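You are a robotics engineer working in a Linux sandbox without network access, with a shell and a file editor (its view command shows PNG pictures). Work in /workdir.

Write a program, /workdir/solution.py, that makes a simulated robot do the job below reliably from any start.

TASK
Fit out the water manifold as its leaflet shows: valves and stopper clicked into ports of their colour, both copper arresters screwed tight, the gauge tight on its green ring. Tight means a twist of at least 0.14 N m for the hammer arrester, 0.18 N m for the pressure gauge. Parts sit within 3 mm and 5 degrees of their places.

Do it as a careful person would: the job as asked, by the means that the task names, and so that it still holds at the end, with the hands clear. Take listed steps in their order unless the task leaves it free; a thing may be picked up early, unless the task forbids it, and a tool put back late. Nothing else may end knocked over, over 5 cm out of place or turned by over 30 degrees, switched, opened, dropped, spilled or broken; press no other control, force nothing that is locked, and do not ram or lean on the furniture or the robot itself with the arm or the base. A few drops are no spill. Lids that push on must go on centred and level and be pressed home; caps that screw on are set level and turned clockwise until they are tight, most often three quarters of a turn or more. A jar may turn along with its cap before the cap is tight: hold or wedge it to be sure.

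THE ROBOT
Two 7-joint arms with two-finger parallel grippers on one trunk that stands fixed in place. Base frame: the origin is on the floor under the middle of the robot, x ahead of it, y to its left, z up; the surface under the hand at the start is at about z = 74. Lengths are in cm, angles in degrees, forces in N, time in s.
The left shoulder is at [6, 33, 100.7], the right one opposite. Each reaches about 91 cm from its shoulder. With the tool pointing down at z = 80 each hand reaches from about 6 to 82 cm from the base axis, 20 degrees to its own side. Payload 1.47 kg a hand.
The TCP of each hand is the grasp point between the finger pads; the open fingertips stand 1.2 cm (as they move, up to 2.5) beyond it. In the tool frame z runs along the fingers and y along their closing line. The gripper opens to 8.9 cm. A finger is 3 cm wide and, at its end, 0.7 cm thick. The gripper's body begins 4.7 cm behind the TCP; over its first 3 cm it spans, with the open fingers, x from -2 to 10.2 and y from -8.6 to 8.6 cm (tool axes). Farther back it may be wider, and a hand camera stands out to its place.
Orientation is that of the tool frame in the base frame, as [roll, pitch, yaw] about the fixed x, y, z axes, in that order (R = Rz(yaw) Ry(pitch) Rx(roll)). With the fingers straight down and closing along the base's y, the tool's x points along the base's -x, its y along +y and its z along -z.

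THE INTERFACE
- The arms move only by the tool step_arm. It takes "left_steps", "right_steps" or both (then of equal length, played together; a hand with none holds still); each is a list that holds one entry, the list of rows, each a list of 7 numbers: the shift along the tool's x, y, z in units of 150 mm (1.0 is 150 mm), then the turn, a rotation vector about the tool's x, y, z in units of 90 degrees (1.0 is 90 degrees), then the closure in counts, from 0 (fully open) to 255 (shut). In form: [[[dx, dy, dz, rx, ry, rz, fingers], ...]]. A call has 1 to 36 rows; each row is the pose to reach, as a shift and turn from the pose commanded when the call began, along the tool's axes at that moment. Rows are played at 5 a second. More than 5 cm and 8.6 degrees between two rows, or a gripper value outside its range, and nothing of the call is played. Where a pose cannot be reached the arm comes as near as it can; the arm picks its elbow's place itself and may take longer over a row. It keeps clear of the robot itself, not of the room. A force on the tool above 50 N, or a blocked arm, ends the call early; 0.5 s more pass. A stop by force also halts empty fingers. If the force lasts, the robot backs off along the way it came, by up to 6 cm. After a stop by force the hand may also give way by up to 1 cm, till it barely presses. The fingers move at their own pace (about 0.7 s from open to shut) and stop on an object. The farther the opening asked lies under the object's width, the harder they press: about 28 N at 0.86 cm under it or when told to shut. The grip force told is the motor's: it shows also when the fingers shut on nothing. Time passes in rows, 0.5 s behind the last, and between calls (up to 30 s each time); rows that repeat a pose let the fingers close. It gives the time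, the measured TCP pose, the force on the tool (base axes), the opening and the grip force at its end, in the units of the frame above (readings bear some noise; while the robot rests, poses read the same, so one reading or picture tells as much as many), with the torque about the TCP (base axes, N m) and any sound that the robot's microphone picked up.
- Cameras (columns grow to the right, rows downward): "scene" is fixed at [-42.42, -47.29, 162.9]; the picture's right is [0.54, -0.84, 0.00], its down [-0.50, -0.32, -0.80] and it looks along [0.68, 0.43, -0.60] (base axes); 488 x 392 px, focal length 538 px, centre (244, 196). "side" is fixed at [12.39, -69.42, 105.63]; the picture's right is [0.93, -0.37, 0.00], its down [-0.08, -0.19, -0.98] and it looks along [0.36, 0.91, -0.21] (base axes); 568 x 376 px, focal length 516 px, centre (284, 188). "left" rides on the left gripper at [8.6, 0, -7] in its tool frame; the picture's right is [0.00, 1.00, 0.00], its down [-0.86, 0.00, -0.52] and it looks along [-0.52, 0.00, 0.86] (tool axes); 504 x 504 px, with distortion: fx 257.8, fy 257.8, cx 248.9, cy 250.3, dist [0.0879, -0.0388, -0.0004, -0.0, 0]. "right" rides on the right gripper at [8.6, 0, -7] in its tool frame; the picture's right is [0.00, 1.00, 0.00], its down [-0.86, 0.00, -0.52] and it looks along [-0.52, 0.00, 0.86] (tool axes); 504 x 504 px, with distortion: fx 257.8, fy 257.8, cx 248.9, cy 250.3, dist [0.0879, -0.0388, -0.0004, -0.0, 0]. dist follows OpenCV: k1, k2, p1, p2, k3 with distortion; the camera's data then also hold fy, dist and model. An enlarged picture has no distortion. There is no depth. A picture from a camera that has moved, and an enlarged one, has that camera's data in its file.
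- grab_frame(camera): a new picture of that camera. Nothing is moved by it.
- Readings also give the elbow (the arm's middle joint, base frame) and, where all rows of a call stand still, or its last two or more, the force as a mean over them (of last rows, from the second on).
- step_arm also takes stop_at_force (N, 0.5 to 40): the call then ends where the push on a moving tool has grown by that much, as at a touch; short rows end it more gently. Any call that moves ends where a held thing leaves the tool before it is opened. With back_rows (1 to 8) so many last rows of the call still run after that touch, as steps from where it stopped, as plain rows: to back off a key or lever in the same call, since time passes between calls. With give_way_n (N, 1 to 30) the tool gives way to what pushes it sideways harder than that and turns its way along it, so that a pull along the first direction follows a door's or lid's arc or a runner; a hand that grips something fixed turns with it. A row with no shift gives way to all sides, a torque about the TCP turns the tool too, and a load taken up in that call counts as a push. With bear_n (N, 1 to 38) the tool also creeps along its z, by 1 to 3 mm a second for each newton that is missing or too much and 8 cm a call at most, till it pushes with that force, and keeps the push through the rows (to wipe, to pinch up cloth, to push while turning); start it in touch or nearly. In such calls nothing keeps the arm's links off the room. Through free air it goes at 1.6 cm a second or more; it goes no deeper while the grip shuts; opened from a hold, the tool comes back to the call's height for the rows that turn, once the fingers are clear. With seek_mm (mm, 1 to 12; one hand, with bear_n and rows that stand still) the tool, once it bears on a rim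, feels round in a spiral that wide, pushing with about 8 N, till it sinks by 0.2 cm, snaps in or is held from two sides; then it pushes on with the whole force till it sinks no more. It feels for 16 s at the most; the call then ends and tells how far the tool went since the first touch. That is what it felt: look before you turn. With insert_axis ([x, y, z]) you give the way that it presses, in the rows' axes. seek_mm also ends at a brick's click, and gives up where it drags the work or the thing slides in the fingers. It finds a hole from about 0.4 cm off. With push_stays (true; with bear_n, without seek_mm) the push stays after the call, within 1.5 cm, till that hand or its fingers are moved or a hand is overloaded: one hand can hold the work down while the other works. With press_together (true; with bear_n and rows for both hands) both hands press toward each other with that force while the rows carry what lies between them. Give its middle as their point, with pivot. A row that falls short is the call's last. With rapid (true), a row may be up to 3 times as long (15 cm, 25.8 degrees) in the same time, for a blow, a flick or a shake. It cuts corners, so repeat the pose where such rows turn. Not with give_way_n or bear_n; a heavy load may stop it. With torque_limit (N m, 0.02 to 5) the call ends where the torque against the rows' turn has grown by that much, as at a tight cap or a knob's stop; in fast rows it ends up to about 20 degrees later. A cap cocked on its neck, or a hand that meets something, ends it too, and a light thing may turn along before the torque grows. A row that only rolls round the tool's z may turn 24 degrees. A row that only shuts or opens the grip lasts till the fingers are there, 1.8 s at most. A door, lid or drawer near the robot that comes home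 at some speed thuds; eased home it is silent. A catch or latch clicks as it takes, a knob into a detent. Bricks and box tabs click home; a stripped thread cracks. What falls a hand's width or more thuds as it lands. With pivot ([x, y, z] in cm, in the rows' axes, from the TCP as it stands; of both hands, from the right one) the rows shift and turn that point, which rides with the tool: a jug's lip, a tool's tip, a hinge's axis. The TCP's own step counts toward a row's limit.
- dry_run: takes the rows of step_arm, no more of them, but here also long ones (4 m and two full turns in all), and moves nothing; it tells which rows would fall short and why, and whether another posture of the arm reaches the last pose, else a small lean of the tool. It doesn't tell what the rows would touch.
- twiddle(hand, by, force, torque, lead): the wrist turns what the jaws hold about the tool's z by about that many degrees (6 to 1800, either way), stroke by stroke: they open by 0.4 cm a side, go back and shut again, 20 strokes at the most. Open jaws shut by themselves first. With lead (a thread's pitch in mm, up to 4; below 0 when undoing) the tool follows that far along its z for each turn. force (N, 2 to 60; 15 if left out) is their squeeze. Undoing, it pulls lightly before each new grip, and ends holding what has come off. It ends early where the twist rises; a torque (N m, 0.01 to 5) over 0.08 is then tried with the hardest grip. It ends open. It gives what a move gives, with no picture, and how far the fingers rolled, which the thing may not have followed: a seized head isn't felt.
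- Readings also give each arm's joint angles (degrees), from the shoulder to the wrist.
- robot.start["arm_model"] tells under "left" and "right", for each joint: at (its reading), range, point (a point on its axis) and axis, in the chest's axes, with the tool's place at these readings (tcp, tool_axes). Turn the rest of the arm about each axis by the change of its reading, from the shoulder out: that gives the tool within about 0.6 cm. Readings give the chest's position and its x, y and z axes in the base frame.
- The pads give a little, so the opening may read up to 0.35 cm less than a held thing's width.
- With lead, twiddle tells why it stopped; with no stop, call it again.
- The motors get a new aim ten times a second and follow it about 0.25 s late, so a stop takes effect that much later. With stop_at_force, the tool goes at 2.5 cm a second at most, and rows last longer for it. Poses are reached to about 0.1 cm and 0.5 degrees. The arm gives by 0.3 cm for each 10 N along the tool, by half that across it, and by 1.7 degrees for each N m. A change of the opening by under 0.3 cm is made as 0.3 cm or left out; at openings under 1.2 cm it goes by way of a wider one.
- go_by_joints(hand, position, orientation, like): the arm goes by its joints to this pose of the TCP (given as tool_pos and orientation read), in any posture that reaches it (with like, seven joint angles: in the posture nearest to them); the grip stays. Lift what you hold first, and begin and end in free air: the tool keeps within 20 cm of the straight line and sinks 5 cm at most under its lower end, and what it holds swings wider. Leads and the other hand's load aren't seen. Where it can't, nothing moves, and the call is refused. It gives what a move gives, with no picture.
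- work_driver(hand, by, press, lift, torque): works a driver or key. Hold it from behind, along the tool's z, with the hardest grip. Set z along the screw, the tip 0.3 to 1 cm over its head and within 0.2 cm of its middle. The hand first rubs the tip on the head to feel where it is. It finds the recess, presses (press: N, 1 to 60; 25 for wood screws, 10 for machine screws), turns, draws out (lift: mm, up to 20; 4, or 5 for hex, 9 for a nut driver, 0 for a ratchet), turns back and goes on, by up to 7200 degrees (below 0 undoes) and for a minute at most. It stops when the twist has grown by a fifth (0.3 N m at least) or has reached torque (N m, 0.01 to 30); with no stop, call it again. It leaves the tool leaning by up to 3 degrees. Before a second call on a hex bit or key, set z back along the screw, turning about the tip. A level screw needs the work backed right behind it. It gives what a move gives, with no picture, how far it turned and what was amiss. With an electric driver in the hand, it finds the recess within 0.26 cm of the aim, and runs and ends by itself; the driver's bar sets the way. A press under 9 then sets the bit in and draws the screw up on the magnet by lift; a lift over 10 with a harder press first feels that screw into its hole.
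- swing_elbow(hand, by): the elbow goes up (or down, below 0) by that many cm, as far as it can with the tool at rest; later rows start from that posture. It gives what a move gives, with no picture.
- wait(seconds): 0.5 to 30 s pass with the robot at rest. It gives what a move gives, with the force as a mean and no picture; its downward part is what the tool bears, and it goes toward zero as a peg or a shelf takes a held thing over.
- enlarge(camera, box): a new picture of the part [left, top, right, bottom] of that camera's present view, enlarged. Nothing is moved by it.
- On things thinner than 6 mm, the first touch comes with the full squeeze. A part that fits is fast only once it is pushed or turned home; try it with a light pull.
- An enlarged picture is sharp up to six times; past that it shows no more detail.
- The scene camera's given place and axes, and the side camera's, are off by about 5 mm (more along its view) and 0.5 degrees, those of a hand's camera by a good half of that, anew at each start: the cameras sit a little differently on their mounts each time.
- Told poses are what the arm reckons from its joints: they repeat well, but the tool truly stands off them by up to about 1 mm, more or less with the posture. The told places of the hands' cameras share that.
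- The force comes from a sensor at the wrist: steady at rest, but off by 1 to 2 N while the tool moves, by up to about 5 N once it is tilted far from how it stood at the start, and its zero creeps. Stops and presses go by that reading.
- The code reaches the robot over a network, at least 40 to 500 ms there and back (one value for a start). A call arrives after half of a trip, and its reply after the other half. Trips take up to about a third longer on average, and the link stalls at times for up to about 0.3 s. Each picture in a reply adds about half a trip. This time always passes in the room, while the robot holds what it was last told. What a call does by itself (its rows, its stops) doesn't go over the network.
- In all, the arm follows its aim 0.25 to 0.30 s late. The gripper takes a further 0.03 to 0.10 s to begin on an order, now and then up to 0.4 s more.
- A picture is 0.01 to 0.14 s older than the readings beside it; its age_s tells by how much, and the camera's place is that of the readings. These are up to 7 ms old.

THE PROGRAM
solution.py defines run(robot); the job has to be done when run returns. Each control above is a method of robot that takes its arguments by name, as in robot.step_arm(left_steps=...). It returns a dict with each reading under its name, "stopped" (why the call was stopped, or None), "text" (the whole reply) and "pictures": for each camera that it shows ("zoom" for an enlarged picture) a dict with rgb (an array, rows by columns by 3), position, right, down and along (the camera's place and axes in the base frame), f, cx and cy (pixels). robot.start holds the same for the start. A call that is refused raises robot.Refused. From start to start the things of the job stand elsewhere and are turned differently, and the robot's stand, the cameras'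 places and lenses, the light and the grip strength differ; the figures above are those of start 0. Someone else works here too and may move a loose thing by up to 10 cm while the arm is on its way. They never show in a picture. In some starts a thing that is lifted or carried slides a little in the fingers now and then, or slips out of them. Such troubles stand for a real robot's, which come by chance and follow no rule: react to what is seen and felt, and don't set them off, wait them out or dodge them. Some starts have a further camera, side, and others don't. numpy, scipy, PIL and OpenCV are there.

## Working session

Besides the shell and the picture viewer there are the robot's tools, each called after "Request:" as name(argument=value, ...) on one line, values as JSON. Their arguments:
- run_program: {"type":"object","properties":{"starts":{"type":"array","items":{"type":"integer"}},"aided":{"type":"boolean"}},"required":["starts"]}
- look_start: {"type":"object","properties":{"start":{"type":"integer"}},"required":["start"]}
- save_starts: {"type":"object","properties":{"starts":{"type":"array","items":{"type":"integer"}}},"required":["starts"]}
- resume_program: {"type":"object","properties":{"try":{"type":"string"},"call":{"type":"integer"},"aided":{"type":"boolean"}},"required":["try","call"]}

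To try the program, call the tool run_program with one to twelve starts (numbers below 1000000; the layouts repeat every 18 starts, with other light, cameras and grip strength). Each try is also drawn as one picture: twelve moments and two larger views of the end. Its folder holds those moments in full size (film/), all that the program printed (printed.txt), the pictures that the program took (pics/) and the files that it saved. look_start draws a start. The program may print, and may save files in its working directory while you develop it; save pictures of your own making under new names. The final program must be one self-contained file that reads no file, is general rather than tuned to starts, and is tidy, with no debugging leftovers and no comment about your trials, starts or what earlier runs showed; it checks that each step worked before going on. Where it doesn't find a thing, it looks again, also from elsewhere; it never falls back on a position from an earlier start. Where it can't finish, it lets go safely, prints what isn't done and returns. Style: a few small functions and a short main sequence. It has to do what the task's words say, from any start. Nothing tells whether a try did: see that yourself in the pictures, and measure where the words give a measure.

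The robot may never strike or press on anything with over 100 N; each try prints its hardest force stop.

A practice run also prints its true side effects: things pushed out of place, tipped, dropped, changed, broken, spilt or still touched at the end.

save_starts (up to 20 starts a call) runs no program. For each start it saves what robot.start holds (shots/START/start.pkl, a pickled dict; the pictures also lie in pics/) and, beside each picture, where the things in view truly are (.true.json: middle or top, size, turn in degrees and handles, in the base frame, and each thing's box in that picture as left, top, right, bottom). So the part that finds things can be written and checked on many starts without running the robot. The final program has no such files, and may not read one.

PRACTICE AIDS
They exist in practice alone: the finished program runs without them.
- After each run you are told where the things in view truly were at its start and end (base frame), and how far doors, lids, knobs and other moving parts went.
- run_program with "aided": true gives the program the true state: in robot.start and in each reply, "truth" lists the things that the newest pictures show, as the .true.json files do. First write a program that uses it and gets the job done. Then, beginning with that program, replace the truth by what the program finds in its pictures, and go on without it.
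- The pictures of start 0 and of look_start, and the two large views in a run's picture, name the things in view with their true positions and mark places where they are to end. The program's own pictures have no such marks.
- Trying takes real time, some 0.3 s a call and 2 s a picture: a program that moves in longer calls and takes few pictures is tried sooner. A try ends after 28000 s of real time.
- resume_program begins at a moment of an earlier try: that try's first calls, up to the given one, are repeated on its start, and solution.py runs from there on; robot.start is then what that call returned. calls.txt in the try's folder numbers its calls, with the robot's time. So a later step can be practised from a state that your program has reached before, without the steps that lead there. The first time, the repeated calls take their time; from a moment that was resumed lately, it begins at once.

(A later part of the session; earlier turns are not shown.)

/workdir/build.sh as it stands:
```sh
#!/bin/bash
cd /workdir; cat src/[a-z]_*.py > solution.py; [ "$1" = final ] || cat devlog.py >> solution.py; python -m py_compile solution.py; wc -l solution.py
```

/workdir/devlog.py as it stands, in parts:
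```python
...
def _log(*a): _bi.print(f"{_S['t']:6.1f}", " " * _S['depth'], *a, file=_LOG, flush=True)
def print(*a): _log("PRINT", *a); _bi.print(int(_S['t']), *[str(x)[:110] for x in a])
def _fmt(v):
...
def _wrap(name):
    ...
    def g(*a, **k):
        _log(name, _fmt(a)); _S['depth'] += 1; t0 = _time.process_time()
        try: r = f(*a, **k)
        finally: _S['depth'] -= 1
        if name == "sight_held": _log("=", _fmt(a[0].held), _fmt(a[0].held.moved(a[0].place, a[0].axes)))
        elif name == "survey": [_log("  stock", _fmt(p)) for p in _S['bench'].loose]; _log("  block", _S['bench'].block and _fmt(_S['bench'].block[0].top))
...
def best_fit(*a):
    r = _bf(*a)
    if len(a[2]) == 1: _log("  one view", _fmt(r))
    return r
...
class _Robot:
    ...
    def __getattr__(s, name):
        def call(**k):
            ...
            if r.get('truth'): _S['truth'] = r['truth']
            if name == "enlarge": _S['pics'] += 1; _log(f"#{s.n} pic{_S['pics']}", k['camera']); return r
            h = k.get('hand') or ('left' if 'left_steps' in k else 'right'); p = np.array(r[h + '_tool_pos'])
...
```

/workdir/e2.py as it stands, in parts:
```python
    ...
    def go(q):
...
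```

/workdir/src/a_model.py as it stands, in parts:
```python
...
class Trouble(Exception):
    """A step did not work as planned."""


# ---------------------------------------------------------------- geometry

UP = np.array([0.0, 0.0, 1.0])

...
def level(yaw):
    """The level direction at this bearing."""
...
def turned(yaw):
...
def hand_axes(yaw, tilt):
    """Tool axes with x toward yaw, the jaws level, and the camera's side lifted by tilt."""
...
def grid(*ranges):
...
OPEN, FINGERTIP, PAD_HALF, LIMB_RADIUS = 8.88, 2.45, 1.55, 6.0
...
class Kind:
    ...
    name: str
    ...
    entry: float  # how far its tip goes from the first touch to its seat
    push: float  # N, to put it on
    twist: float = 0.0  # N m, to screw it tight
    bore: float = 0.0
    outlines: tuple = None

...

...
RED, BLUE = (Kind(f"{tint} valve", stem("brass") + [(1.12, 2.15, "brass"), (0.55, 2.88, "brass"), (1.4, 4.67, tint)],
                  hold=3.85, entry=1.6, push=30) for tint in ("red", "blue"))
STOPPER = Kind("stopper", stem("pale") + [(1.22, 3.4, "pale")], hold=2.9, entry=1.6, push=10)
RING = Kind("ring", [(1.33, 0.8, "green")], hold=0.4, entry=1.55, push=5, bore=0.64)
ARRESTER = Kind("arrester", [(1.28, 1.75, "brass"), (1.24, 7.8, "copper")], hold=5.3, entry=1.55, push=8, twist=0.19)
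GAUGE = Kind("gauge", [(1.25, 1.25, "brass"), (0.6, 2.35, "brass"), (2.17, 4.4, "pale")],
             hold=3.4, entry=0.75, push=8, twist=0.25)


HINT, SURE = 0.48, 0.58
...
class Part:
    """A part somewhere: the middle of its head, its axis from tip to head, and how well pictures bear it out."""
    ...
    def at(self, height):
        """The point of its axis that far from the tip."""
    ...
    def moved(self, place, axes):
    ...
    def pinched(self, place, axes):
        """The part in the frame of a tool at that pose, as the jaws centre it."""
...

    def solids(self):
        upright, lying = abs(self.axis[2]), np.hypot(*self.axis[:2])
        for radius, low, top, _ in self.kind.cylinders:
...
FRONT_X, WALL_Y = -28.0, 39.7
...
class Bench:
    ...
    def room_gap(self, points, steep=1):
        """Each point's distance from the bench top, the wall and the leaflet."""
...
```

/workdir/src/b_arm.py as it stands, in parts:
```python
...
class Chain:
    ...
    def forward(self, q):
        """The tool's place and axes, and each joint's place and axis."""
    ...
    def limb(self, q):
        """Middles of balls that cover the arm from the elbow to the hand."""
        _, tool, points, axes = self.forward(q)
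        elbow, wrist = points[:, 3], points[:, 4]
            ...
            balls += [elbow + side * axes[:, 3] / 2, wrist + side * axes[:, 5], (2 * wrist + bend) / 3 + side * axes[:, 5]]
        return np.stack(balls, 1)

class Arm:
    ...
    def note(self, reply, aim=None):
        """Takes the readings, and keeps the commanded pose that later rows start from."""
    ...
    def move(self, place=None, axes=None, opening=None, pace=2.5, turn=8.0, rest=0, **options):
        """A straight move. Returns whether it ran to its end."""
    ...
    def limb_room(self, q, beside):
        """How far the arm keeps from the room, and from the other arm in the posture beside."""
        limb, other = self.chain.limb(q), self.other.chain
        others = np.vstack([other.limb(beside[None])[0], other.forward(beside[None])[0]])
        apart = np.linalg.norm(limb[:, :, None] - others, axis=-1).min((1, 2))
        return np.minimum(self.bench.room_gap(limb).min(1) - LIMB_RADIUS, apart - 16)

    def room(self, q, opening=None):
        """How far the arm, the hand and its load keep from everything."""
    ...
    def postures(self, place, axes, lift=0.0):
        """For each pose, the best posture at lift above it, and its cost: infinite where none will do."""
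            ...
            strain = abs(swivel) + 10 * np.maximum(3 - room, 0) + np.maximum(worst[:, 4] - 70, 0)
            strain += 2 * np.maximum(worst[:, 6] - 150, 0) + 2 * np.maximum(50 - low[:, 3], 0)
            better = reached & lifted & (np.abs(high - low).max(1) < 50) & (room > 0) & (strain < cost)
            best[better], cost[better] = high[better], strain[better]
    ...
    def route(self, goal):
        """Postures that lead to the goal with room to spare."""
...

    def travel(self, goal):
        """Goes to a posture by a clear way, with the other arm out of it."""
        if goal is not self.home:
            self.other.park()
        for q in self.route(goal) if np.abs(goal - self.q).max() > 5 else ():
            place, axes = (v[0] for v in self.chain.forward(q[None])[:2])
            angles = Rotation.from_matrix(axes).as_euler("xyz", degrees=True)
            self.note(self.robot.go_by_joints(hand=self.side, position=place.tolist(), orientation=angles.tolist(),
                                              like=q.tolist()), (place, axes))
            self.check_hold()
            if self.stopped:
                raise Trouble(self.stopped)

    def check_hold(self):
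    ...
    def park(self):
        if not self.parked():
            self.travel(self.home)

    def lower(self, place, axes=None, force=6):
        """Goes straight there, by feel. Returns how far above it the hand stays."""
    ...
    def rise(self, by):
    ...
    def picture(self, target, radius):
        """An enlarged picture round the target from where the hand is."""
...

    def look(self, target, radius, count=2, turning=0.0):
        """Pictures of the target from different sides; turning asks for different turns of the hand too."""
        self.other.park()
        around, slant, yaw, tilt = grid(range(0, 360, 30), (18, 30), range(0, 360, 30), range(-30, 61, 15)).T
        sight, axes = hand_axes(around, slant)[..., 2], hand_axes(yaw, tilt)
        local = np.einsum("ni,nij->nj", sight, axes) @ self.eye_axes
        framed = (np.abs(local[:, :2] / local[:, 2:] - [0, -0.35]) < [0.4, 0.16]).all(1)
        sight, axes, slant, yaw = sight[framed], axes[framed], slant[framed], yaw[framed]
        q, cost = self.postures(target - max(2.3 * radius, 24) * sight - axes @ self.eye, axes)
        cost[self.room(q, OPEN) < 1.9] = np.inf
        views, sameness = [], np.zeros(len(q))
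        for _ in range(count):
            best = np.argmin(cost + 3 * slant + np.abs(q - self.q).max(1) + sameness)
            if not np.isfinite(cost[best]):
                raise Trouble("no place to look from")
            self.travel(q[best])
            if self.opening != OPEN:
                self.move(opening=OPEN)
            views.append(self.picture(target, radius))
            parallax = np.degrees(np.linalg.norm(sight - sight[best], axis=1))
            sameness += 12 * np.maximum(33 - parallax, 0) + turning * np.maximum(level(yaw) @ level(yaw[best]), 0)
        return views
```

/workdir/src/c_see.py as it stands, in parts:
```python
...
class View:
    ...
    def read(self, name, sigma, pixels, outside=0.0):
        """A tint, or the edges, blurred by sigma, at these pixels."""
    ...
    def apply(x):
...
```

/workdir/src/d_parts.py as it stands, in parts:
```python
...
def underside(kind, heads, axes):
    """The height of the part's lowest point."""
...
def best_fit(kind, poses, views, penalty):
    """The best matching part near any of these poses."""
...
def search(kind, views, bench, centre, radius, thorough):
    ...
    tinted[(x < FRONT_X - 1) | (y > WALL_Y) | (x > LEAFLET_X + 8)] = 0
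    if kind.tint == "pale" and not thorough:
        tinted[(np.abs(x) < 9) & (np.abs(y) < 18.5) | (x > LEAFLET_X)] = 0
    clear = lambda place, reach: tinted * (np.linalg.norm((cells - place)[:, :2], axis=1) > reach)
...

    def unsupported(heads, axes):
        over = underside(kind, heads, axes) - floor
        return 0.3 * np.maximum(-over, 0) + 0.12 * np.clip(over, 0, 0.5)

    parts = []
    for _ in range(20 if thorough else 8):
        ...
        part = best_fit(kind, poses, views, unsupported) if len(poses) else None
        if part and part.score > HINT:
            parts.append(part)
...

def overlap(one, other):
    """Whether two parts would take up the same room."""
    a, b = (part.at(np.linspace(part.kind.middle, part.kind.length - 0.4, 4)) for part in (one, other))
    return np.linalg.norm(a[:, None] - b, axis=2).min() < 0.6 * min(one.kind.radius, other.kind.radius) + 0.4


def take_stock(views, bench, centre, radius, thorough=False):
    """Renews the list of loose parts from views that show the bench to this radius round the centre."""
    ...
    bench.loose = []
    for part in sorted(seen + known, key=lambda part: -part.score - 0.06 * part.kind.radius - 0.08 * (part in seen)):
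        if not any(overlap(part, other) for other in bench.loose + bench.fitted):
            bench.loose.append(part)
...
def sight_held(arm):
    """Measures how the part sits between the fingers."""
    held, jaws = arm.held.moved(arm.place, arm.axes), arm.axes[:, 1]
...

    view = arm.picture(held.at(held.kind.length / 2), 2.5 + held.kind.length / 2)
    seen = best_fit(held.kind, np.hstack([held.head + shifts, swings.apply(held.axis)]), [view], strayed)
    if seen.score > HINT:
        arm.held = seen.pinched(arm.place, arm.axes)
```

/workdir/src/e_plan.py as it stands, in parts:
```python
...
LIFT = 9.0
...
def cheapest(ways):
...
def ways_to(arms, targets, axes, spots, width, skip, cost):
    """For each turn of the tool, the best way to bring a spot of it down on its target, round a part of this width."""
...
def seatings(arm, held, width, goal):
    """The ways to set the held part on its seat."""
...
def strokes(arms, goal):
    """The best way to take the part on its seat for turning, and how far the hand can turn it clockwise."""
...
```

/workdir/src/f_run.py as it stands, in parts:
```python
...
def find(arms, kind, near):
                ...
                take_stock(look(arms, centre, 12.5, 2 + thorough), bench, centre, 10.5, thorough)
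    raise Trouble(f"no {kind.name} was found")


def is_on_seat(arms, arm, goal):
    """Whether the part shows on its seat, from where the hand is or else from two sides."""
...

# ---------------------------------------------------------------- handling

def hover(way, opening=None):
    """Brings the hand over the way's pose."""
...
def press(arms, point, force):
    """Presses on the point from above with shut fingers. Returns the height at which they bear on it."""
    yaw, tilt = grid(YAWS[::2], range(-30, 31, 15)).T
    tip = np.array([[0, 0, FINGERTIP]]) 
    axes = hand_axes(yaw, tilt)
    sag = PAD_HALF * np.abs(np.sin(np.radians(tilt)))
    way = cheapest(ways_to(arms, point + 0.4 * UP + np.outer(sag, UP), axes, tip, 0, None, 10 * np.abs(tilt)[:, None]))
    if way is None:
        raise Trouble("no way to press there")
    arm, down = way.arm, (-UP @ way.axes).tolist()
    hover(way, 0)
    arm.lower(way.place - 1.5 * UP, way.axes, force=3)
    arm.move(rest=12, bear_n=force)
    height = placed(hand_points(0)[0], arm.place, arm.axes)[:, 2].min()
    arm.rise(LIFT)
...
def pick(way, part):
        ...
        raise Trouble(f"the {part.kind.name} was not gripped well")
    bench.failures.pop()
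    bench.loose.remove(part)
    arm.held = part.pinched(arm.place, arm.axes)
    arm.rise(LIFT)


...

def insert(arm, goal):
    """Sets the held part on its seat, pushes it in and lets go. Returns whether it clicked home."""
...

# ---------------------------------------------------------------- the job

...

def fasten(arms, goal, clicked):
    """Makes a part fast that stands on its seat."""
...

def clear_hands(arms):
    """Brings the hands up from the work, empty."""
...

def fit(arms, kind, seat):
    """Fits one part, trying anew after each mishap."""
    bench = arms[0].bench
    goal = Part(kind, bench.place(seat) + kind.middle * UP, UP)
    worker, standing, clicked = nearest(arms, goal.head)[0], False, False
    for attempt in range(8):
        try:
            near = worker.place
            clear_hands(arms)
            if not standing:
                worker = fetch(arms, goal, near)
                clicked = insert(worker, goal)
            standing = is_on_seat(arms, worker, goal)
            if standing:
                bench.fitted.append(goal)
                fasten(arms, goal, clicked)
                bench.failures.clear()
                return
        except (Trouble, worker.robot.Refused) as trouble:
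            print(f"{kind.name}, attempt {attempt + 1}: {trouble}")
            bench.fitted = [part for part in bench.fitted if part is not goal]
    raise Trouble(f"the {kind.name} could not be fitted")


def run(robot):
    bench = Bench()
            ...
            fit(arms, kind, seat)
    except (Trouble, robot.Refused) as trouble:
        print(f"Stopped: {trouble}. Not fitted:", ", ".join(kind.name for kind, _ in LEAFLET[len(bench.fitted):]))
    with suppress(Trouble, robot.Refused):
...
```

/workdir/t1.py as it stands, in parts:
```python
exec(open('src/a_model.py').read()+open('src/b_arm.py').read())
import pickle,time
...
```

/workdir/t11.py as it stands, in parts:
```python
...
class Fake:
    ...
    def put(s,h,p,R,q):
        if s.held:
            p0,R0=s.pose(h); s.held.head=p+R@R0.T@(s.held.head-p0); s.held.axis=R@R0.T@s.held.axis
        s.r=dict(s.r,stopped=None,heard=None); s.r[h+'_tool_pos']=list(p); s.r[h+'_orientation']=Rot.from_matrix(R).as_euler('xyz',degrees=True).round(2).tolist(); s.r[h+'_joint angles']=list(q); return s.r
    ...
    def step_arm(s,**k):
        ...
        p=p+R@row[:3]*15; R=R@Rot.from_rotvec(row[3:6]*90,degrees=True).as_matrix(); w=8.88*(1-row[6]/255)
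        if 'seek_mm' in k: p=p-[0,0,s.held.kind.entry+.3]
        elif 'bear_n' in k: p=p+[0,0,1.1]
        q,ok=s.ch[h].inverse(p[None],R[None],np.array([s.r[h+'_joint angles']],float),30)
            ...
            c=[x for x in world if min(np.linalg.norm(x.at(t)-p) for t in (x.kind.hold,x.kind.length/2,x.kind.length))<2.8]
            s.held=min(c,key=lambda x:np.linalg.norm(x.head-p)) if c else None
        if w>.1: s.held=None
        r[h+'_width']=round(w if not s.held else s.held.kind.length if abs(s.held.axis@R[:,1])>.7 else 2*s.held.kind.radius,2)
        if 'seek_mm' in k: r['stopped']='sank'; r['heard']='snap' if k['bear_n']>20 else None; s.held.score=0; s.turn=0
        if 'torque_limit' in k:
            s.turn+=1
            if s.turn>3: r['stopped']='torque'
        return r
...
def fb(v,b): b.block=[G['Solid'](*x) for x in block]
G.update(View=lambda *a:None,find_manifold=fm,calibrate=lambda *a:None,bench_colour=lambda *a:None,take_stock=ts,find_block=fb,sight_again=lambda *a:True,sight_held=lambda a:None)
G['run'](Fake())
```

```bash
cd /workdir; cp -r src tmp/src_v1; python - <<'E'
def sub(p,*pairs):
    s=open(p).read()
    for a,b in pairs:
        assert s.count(a)==1,(p,a[:60],s.count(a)); s=s.replace(a,b)
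    open(p,'w').write(s)
sub('src/a_model.py',
('''    push: float  # N, to put it on
    twist: float = 0.0  # N m, to screw it tight
    bore: float = 0.0
''','''    twist: float = 0.0  # N m, at which it counts as tight
    bore: float = 0.0
    lean: float = 90.0  # the tilt at which it lies when it has tipped onto its stem
'''),
("hold=3.85, entry=1.6, push=30)","hold=3.85, entry=1.6, lean=78)"),
("hold=2.9, entry=1.6, push=10)","hold=2.9, entry=1.6)"),
("entry=1.55, push=5, bore","entry=1.55, bore"),
("entry=1.55, push=8, twist=0.19)","entry=1.55, twist=0.14)"),
('''(2.17, 4.4, "pale")],
             hold=3.4, entry=0.75, push=8, twist=0.25)

''','''(2.17, 4.4, "pale")], hold=3.4, entry=0.75, twist=0.18)
'''),
('''    def solids(self):
        upright,''','''    def crowds(self, other):
        """Whether the other part's head would be partly inside this part."""
        offset = other.head - self.at(0)
        height, radial = offset @ self.axis, np.linalg.norm(np.cross(offset, self.axis))
        distance = min(max(radial - radius, low - height, height - top) for radius, low, top, _ in self.kind.cylinders)
        return distance < 0.65 * min(other.kind.radius, other.kind.length - other.kind.middle)

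    def solids(self):
        upright,'''))
sub('src/b_arm.py',
('''        """Middles of balls that cover the arm from the elbow to the hand."""
        _, tool, points, axes = self.forward(q)''','''        """Middles of balls that cover the arm from the elbow on. The last one is the TCP."""
        tcp, tool, points, axes = self.forward(q)'''),
("return np.stack(balls, 1)","return np.stack(balls + [tcp], 1)"),
('''        limb, other = self.chain.limb(q), self.other.chain
        others = np.vstack([other.limb(beside[None])[0], other.forward(beside[None])[0]])
        apart = np.linalg.norm(limb[:, :, None] - others, axis=-1).min((1, 2))
        return np.minimum(self.bench.room_gap(limb).min(1) - LIMB_RADIUS, apart - 16)''',
'''        limb = self.chain.limb(q)
        apart = np.linalg.norm(limb[:, :, None] - self.other.chain.limb(beside[None]), axis=-1).min((1, 2))
        return np.minimum(self.bench.room_gap(limb[:, :-1]).min(1) - LIMB_RADIUS, apart - 16)'''),
("2 * np.maximum(50 - low[:, 3], 0)\n","2 * np.maximum(np.abs(low[:, 3] - 105) - 55, 0)\n"),
('''    def travel(self, goal):
        """Goes to a posture by a clear way, with the other arm out of it."""
        if goal is not self.home:
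            self.other.park()
        for q in self.route(goal) if np.abs(goal - self.q).max() > 5 else ():
            place, axes = (v[0] for v in self.chain.forward(q[None])[:2])
            angles = Rotation.from_matrix(axes).as_euler("xyz", degrees=True)
            self.note(self.robot.go_by_joints(hand=self.side, position=place.tolist(), orientation=angles.tolist(),
                                              like=q.tolist()), (place, axes))
            self.check_hold()
            if self.stopped:
                raise Trouble(self.stopped)
''','''    def go(self, q, halvings=3):
        """One leg by the joints. Where the robot refuses it, it is gone in halves."""
        place, axes = (v[0] for v in self.chain.forward(q[None])[:2])
        angles = Rotation.from_matrix(axes).as_euler("xyz", degrees=True)
        try:
            reply = self.robot.go_by_joints(hand=self.side, position=place.tolist(), orientation=angles.tolist(), like=q.tolist())
            self.note(reply, (place, axes))
        except self.robot.Refused:
            if halvings:
                self.go((self.q + q) / 2, halvings - 1)
                self.go(q, halvings - 1)
            else:
                self.move(place, axes, stop_at_force=15)
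        self.check_hold()
        if self.stopped:
            raise Trouble(self.stopped)

    def travel(self, goal, alone=True):
        """Goes to a posture by a clear way; alone sends the other arm home first."""
        if alone:
            self.other.park()
        for q in self.route(goal) if np.abs(goal - self.q).max() > 5 else ():
            self.go(q)
'''),
("self.travel(self.home)","self.travel(self.home, alone=False)"),
('''    def look(self, target, radius, count=2, turning=0.0):
        """Pictures of the target from different sides; turning asks for different turns of the hand too."""
        self.other.park()
        around, slant, yaw, tilt = grid(range(0, 360, 30), (18, 30), range(0, 360, 30), range(-30, 61, 15)).T
        sight, axes = hand_axes(around, slant)[..., 2], hand_axes(yaw, tilt)
        local = np.einsum("ni,nij->nj", sight, axes) @ self.eye_axes
        framed = (np.abs(local[:, :2] / local[:, 2:] - [0, -0.35]) < [0.4, 0.16]).all(1)
        sight, axes, slant, yaw = sight[framed], axes[framed], slant[framed], yaw[framed]
        q, cost = self.postures(target - max(2.3 * radius, 24) * sight - axes @ self.eye, axes)
        cost[self.room(q, OPEN) < 1.9] = np.inf
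        views, sameness = [], np.zeros(len(q))
        for _ in range(count):
            best = np.argmin(cost + 3 * slant + np.abs(q - self.q).max(1) + sameness)
            if not np.isfinite(cost[best]):
                raise Trouble("no place to look from")
            self.travel(q[best])
            if self.opening != OPEN:
                self.move(opening=OPEN)
            views.append(self.picture(target, radius))
            parallax = np.degrees(np.linalg.norm(sight - sight[best], axis=1))
            sameness += 12 * np.maximum(33 - parallax, 0) + turning * np.maximum(level(yaw) @ level(yaw[best]), 0)
        return views''',
'''    def viewpoints(self, target, distance, slants, row):
        """Postures that show the target about this row of the picture: their costs, lines of sight and turns of the hand."""
        around, slant, yaw, tilt = grid(range(0, 360, 30), slants, range(0, 360, 30), range(-45, 61, 15)).T
        sight, axes = hand_axes(around, slant)[..., 2], hand_axes(yaw, tilt)
        local = np.einsum("ni,nij->nj", sight, axes) @ self.eye_axes
        framed = (np.abs(local[:, :2] - [0, row] * local[:, 2:]) < [0.4, 0.16] * local[:, 2:]).all(1)
        sight, axes, slant, yaw = sight[framed], axes[framed], slant[framed], yaw[framed]
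        q, cost = self.postures(target - distance * sight - axes @ self.eye, axes)
        return q, np.where(self.room(q, OPEN) < 1.9, np.inf, cost + 3 * slant), sight, yaw

    def view_from(self, q, cost, target, radius):
        """A picture from the best of these postures, and which one that was."""
        best = np.argmin(cost + np.abs(q - self.q).max(1))
        if not np.isfinite(cost[best]):
            raise Trouble("no place to look from")
        self.travel(q[best], alone=False)
        if self.opening != OPEN:
            self.move(opening=OPEN)
        return self.picture(target, radius), best

    def look(self, target, radius, count=2, turning=0.0):
        """Pictures of the target from different sides; turning asks for different turns of the hand too."""
        self.other.park()
        q, cost, sight, yaw = self.viewpoints(target, max(2.3 * radius, 24), (18, 30), -0.35)
        views = []
        for _ in range(count):
            view, best = self.view_from(q, cost, target, radius)
            views.append(view)
            parallax = np.degrees(np.linalg.norm(sight - sight[best], axis=1))
            cost += 12 * np.maximum(33 - parallax, 0) + turning * np.maximum(level(yaw) @ level(yaw[best]), 0)
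        return views

    def look_across(self, target, radius):
        """A picture of what the other hand holds, from aslant beside its fingers."""
        q, cost, sight, _ = self.viewpoints(target, 38, (50, 60, 70), 0.1)
        _, across, behind = (sight @ self.other.axes).T
        return self.view_from(q, cost + 900 * np.maximum(behind - 0.4, 0) + 400 * np.abs(np.abs(across) - 0.7), target, radius)[0]'''))
sub('src/d_parts.py',
('''    def unsupported(heads, axes):
        over = underside(kind, heads, axes) - floor
        return 0.3 * np.maximum(-over, 0) + 0.12 * np.clip(over, 0, 0.5)
''','''    def unsupported(heads, axes):
        over, tilt = underside(kind, heads, axes) - floor, np.degrees(np.arccos(np.clip(axes[:, 2:], -1, 1)))
        askew = np.minimum(np.abs(tilt - [0, kind.lean, 90, 180]).min(1), 10)
        return 0.3 * np.maximum(-over, 0) + 0.12 * np.clip(over, 0, 2 if faint else 0.5) + 0.003 * askew
'''),
('''    if kind.tint == "pale" and not thorough:
''','''    faint = kind.tint == "pale" and not thorough
    if faint:
'''),
("if part and part.score > HINT:","if part and part.score > HINT and bench.local(part.head)[1] < WALL_Y - 1:"),
('''def overlap(one, other):
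    """Whether two parts would take up the same room."""
    a, b = (part.at(np.linspace(part.kind.middle, part.kind.length - 0.4, 4)) for part in (one, other))
    return np.linalg.norm(a[:, None] - b, axis=2).min() < 0.6 * min(one.kind.radius, other.kind.radius) + 0.4


''',''),
("0.06 * part.kind.radius","0.2 * (part.kind is GAUGE)"),
("overlap(part, other)","part.crowds(other) or other.crowds(part)"),
('''    """Measures how the part sits between the fingers."""''','''    """Measures how the part sits between the fingers, with the cameras of both hands."""'''),
('''    view = arm.picture(held.at(held.kind.length / 2), 2.5 + held.kind.length / 2)
    seen = best_fit(held.kind, np.hstack([held.head + shifts, swings.apply(held.axis)]), [view], strayed)
''','''    frame = held.at(held.kind.length / 2), 2.5 + held.kind.length / 2
    views = [arm.other.look_across(*frame), arm.picture(*frame)]
    seen = best_fit(held.kind, np.hstack([held.head + shifts, swings.apply(held.axis)]), views, strayed)
'''))
s=open('src/f_run.py').read()
a=s.index('def is_on_seat'); b=s.index('# ---------------------------------------------------------------- handling')
s=s[:a]+'''def shows_on_seat(arms, goal):
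    """Whether two pictures show the part lying level on its seat."""
    views = look(arms, goal.head, 6)
    seen = best_fit(goal.kind, np.r_[goal.head, goal.axis][None], views, lambda heads, axes: 0.1 * (1 - axes[:, 2]))
    return seen.score > HINT and np.abs(seen.head - goal.head).max() < 0.4


'''+s[b:]
open('src/f_run.py','w').write(s)
sub('src/f_run.py',
('''    tip = np.array([[0, 0, FINGERTIP]]) 
    axes = hand_axes(yaw, tilt)
    sag = PAD_HALF * np.abs(np.sin(np.radians(tilt)))
    way = cheapest(ways_to(arms, point + 0.4 * UP + np.outer(sag, UP), axes, tip, 0, None, 10 * np.abs(tilt)[:, None]))
    if way is None:
        raise Trouble("no way to press there")
    arm, down = way.arm, (-UP @ way.axes).tolist()
    hover(way, 0)
    arm.lower(way.place - 1.5 * UP, way.axes, force=3)
    arm.move(rest=12, bear_n=force)
''','''    above = point + np.outer(0.4 + PAD_HALF * np.abs(np.sin(np.radians(tilt))), UP)
    way = cheapest(ways_to(arms, above, hand_axes(yaw, tilt), FINGERTIP * UP[None], 0, None, 10 * np.abs(tilt)[:, None]))
    if way is None:
        raise Trouble("no way to press there")
    arm = way.arm
    hover(way, 0)
    arm.lower(way.place - 1.6 * UP, way.axes, force=3)
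    if arm.stopped:
        arm.move(rest=12, bear_n=force)
        arm.move(rest=6, bear_n=3)
'''),
('''    bench.failures.pop()
    bench.loose.remove(part)
    arm.held = part.pinched(arm.place, arm.axes)
    arm.rise(LIFT)
''','''    if not arm.move(way.place + 2 * UP, stop_at_force=15):
        raise Trouble(f"the {part.kind.name} did not come free")
    bench.failures.pop()
    bench.loose.remove(part)
    arm.held = part.pinched(way.place, way.axes)
    arm.rise(LIFT - 2)
'''))
s=open('src/f_run.py').read()
a=s.index('def insert('); b=s.index('# ---------------------------------------------------------------- the job')
s=s[:a]+'''def hover_over_seat(arm, goal, stay):
    """Brings the held part over its seat; stay weighs keeping the arm's posture."""
    ways = seatings(arm, arm.held, arm.width, goal)
    way = cheapest(way._replace(cost=way.cost + stay * np.abs(way.posture - arm.q).max()) for way in ways)
    if way is None:
        raise Trouble(f"the {goal.kind.name} can't be seated from this grip")
    hover(way)
    return way


def insert(arm, goal):
    """Feels the held part into its port or onto its stud, and lets go."""
    kind = goal.kind
    for _ in range(2):
        hover_over_seat(arm, goal, 0.1)
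        with suppress(Trouble):
            sight_held(arm)
        way = hover_over_seat(arm, goal, 1)
        if arm.lower(way.place + (kind.entry + 0.3) * UP, way.axes, force=4) < 1:
            arm.move(rest=1, bear_n=8, seek_mm=4, insert_axis=(-UP @ way.axes).tolist())
            arm.check_hold()
            tip = arm.held.moved(arm.place, arm.axes).at(0) - goal.at(0)
            if "sank" in str(arm.stopped) and -0.6 < tip[2] < max(kind.entry - 0.5, 0.8) and np.hypot(*tip[:2]) < 0.6:
                return let_go(arm, way.opening)
        arm.bench.failures.append(way)
        arm.rise(LIFT - 2)
    raise Trouble(f"the {kind.name} did not go in")


def screw(arms, goal):
    """Turns the part clockwise, stroke by stroke, until it is tight."""
    way, arc = strokes(arms, goal)
    arm, kind = way.arm, goal.kind
    hover(way, way.opening)
    if arm.lower(way.place, way.axes) > 0.3:
        raise Trouble(f"the fingers met something at the {kind.name}")
    snug, pace = False, 20 if way.axes[2, 2] < -0.999 else 8
    for _ in range(int(6 * 360 / arc)):
        slack = arm.torque[2]
        arm.move(opening=0)
        if abs(arm.width - way.width) > 0.45:
            raise Trouble(f"the {kind.name} was not gripped well")
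        free = arm.move(way.place - 0.12 * UP, turned(-30 if snug else -arc) @ way.axes, turn=2 if snug else pace,
                        torque_limit=1.35 * kind.twist if snug else 0.1)
        tight, snug = snug and abs(arm.torque[2] - slack) > 1.2 * kind.twist, snug or not free
        arm.move(opening=way.opening)
        if tight:
            return arm.rise(LIFT)
        arm.move(way.place, way.axes, turn=pace)
    raise Trouble(f"the {kind.name} did not get tight")


'''+s[b:]
a=s.index('def fasten('); b=s.index('def clear_hands')
s=s[:a]+'''def fasten(arms, goal):
    """Makes the part on this seat fast. Returns whether it is home."""
    top = goal.at(goal.kind.length)
    if goal.kind is RING:
        return shows_on_seat(arms, goal)
    if goal.kind.twist:
        screw(arms, goal)
    for force in (3,) if goal.kind.twist else (30, 37):
        excess = press(arms, top, force) - top[2]
        if excess < 0.2:
            break
    return abs(excess) < 0.2


'''+s[b:]
a=s.index('def fit('); b=s.index('def run(')
s=s[:a]+'''def fit(arms, kind, seat):
    """Fits one part, trying anew after each mishap."""
    bench = arms[0].bench
    goal, worker = Part(kind, bench.place(seat) + kind.middle * UP, UP), arms[0]
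    for attempt in range(8):
        try:
            near = worker.place
            clear_hands(arms)
            if goal not in bench.fitted:
                worker = fetch(arms, goal, near)
                insert(worker, goal)
                bench.fitted.append(goal)
            if fasten(arms, goal):
                return bench.failures.clear()
            bench.loose.append(bench.fitted.pop())
            raise Trouble("it is not home")
        except (Trouble, worker.robot.Refused) as trouble:
            print(f"{kind.name}, attempt {attempt + 1}: {trouble}")
    bench.fitted = [part for part in bench.fitted if part is not goal]
    raise Trouble(f"the {kind.name} could not be fitted")


'''+s[b:]
open('src/f_run.py','w').write(s)
sub('devlog.py',("is_on_seat","shows_on_seat fasten"),
('''    if len(a[2]) == 1: _log("  one view", _fmt(r))''','''    if len(a[2]) == 1 or a[3].__name__ != "unsupported": _log("  fit", _fmt(r))'''),
('''        _log(name, _fmt(a)); _S''','''        if name == "sight_held": _prior = a[0].held.moved(a[0].place, a[0].axes)
        _log(name, _fmt(a)); _S'''),
('''_log("=", _fmt(a[0].held), _fmt(a[0].held.moved(a[0].place, a[0].axes)))''','''_log("HELD prior", _fmt(_prior), "seen", _fmt(a[0].held.moved(a[0].place, a[0].axes)))'''),
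('''if name == "enlarge": _S['pics'] += 1;''','''if _S['pics'] > 260: raise RuntimeError("picture cap")
            if name == "enlarge": _S['pics'] += 1;'''))
sub('t11.py',("p=p-[0,0,s.held.kind.entry+.3]","p=p-[0,0,s.held.kind.entry]"),
("elif 'bear_n' in k: p=p+[0,0,1.1]","elif k.get('stop_at_force')==3: p=p+[0,0,1.2]"),
("r['heard']='snap' if k['bear_n']>20 else None; ",""),
("if s.turn>3: r['stopped']='torque'","if s.turn>3: r['stopped']='torque'; r[h+'_ft_torque']=[0,0,.3]\n        else: r[h+'_ft_torque']=[0,0,0]"),
("sight_held=lambda a:None)","sight_held=lambda a:a.other.look_across(a.held.moved(a.place,a.axes).head,5),shows_on_seat=lambda *a:True)"))
E
./build.sh; for n in 19 21; do python t11.py $n; grep -c "#" tmp/f$n/log.txt; done; python t14.py 18 19 20 21 22 23 25 26 | grep -v ph
```

```text
1355 solution.py
201 red valve, attempt 1: the red valve slipped out of the fingers
411 red valve, attempt 2: no red valve was found
627 red valve, attempt 3: no red valve was found
Traceback (most recent call last):
  File "<string>", line 1353, in run
  File "<string>", line 1279, in run
  File "<string>", line 1315, in g
  File "<string>", line 1254, in fit
  File "<string>", line 1202, in fetch
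  File "<string>", line 1069, in find
  File "<string>", line 998, in look
  File "<string>", line 488, in look
  File "<string>", line 444, in park
  File "<string>", line 424, in travel
  File "<string>", line 407, in go
  File "<string>", line 1341, in call
RuntimeError: picture cap

700 END fitted 2 pics 261 cpu 35 real 18
615
197 red valve, attempt 1: the red valve slipped out of the fingers
426 red valve, attempt 2: no red valve was found
623 red valve, attempt 3: no red valve was found
Traceback (most recent call last):
  File "<string>", line 1353, in run
  File "<string>", line 1279, in run
  File "<string>", line 1315, in g
  File "<string>", line 1254, in fit
  File "<string>", line 1202, in fetch
  File "<string>", line 1069, in find
  File "<string>", line 998, in look
  File "<string>", line 492, in look
  File "<string>", line 481, in view_from
  File "<string>", line 424, in travel
  File "<string>", line 407, in go
  File "<string>", line 1341, in call
RuntimeError: picture cap

688 END fitted 2 pics 261 cpu 18 real 15
617
18 gp 0.82 e0.13 t1 | gt 0.73 e0.12 t2 | sp 0.67 e0.13 t90 | st 0.52 e0.06 t90 | st 0.67 e0.04 t87
19 gp 0.82 e0.13 t1 | gt 0.59 e0.13 t1 | gt 0.62 e0.12 t1 | sp 0.65 e0.19 t86 | st 0.55 e0.81 t30 | st 0.56 e0.21 t87 | st 0.72 e0.19 t89
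20 gp 0.80 e0.10 t1 | gt 0.58 e0.09 t1 | gt 0.62 e0.12 t0 | sp 0.68 e0.08 t87 | st 0.61 e0.04 t88 | st 0.63 e0.08 t90
21 gp 0.78 e0.16 t1 | gt 0.64 e0.17 t5 | sp 0.68 e0.18 t87 | sp 0.80 e0.21 t86 | st 0.70 e0.17 t89
22 gp 0.76 e0.10 t1 | gt 0.70 e0.05 t1 | sp 0.78 e0.08 t88 | st 0.50 e0.08 t91 | st 0.71 e0.10 t90
23 gp 0.81 e0.07 t0 | gt 0.78 e0.09 t1 | sp 0.71 e0.09 t87 | st 0.49 e0.12 t90 | st 0.64 e0.06 t85 | st 0.69 e0.10 t88
25 gp 0.83 e0.15 t2 | gt 0.77 e0.09 t1 | sp 0.70 e0.09 t88 | sp 0.74 e0.07 t87 | st 0.62 e0.06 t84 | st 0.66 e0.09 t89
26 gp 0.82 e0.08 t2 | gp 0.88 e0.06 t1 | gt 0.78 e0.14 t1 | sp 0.69 e0.11 t88 | st 0.54 e0.19 t86 | st MISSED
```

```bash
cd /workdir; cat > sub.py <<'E'
def sub(p,*pairs):
    s=open(p).read()
    for a,b in pairs:
        assert s.count(a)==1,(p,a[:60],s.count(a)); s=s.replace(a,b)
    open(p,'w').write(s)
def cut(p,start,end,new):
    s=open(p).read(); a=s.index(start); b=s.index(end,a+1) if end else len(s); open(p,'w').write(s[:a]+new+s[b:])
E
python - <<'E'
from sub import *
sub('src/a_model.py',('''    """A step did not work as planned."""
''','''    """A step did not work as planned."""


class Defeat(Exception):
    """The job can't be finished."""
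'''))
sub('src/f_run.py',("        arm.move(rest=6, bear_n=3)\n",""),
('raise Trouble(f"no {kind.name} was found")','raise Defeat(f"no {kind.name} was found")'),
('raise Trouble(f"the {kind.name} could not be fitted")','raise Defeat(f"the {kind.name} could not be fitted")'),
('except (Trouble, robot.Refused) as trouble:\n        print(f"Stopped','except (Defeat, Trouble, robot.Refused) as trouble:\n        print(f"Stopped'),
('''        tight, snug = snug and abs(arm.torque[2] - slack) > 1.2 * kind.twist, snug or not free
        arm.move(opening=way.opening)
        if tight:
            return arm.rise(LIFT)
''','''        twist = abs(arm.torque[2] - slack)
        arm.move(opening=way.opening)
        if snug and twist > 1.2 * kind.twist:
            return arm.rise(LIFT)
        snug = twist > 0.08 or not free
'''))
sub('t11.py',("        if s.held:\n            p0","        if s.held and h==s.hh:\n            p0"),
("if c else None\n        if w>.1: s.held=None","if c else None; s.hh=h\n        if w>.1 and s.held and h==s.hh: s.held=None"),
("w if not s.held else","w if not s.held or h!=s.hh else"))
E
./build.sh; for n in 19 21 22; do python t11.py $n; grep -c "#" tmp/f$n/log.txt; done
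```

```text
1359 solution.py
632 END fitted 12 pics 67 cpu 29 real 22
442
667 END fitted 12 pics 71 cpu 28 real 21
467
657 END fitted 12 pics 72 cpu 32 real 24
461
```

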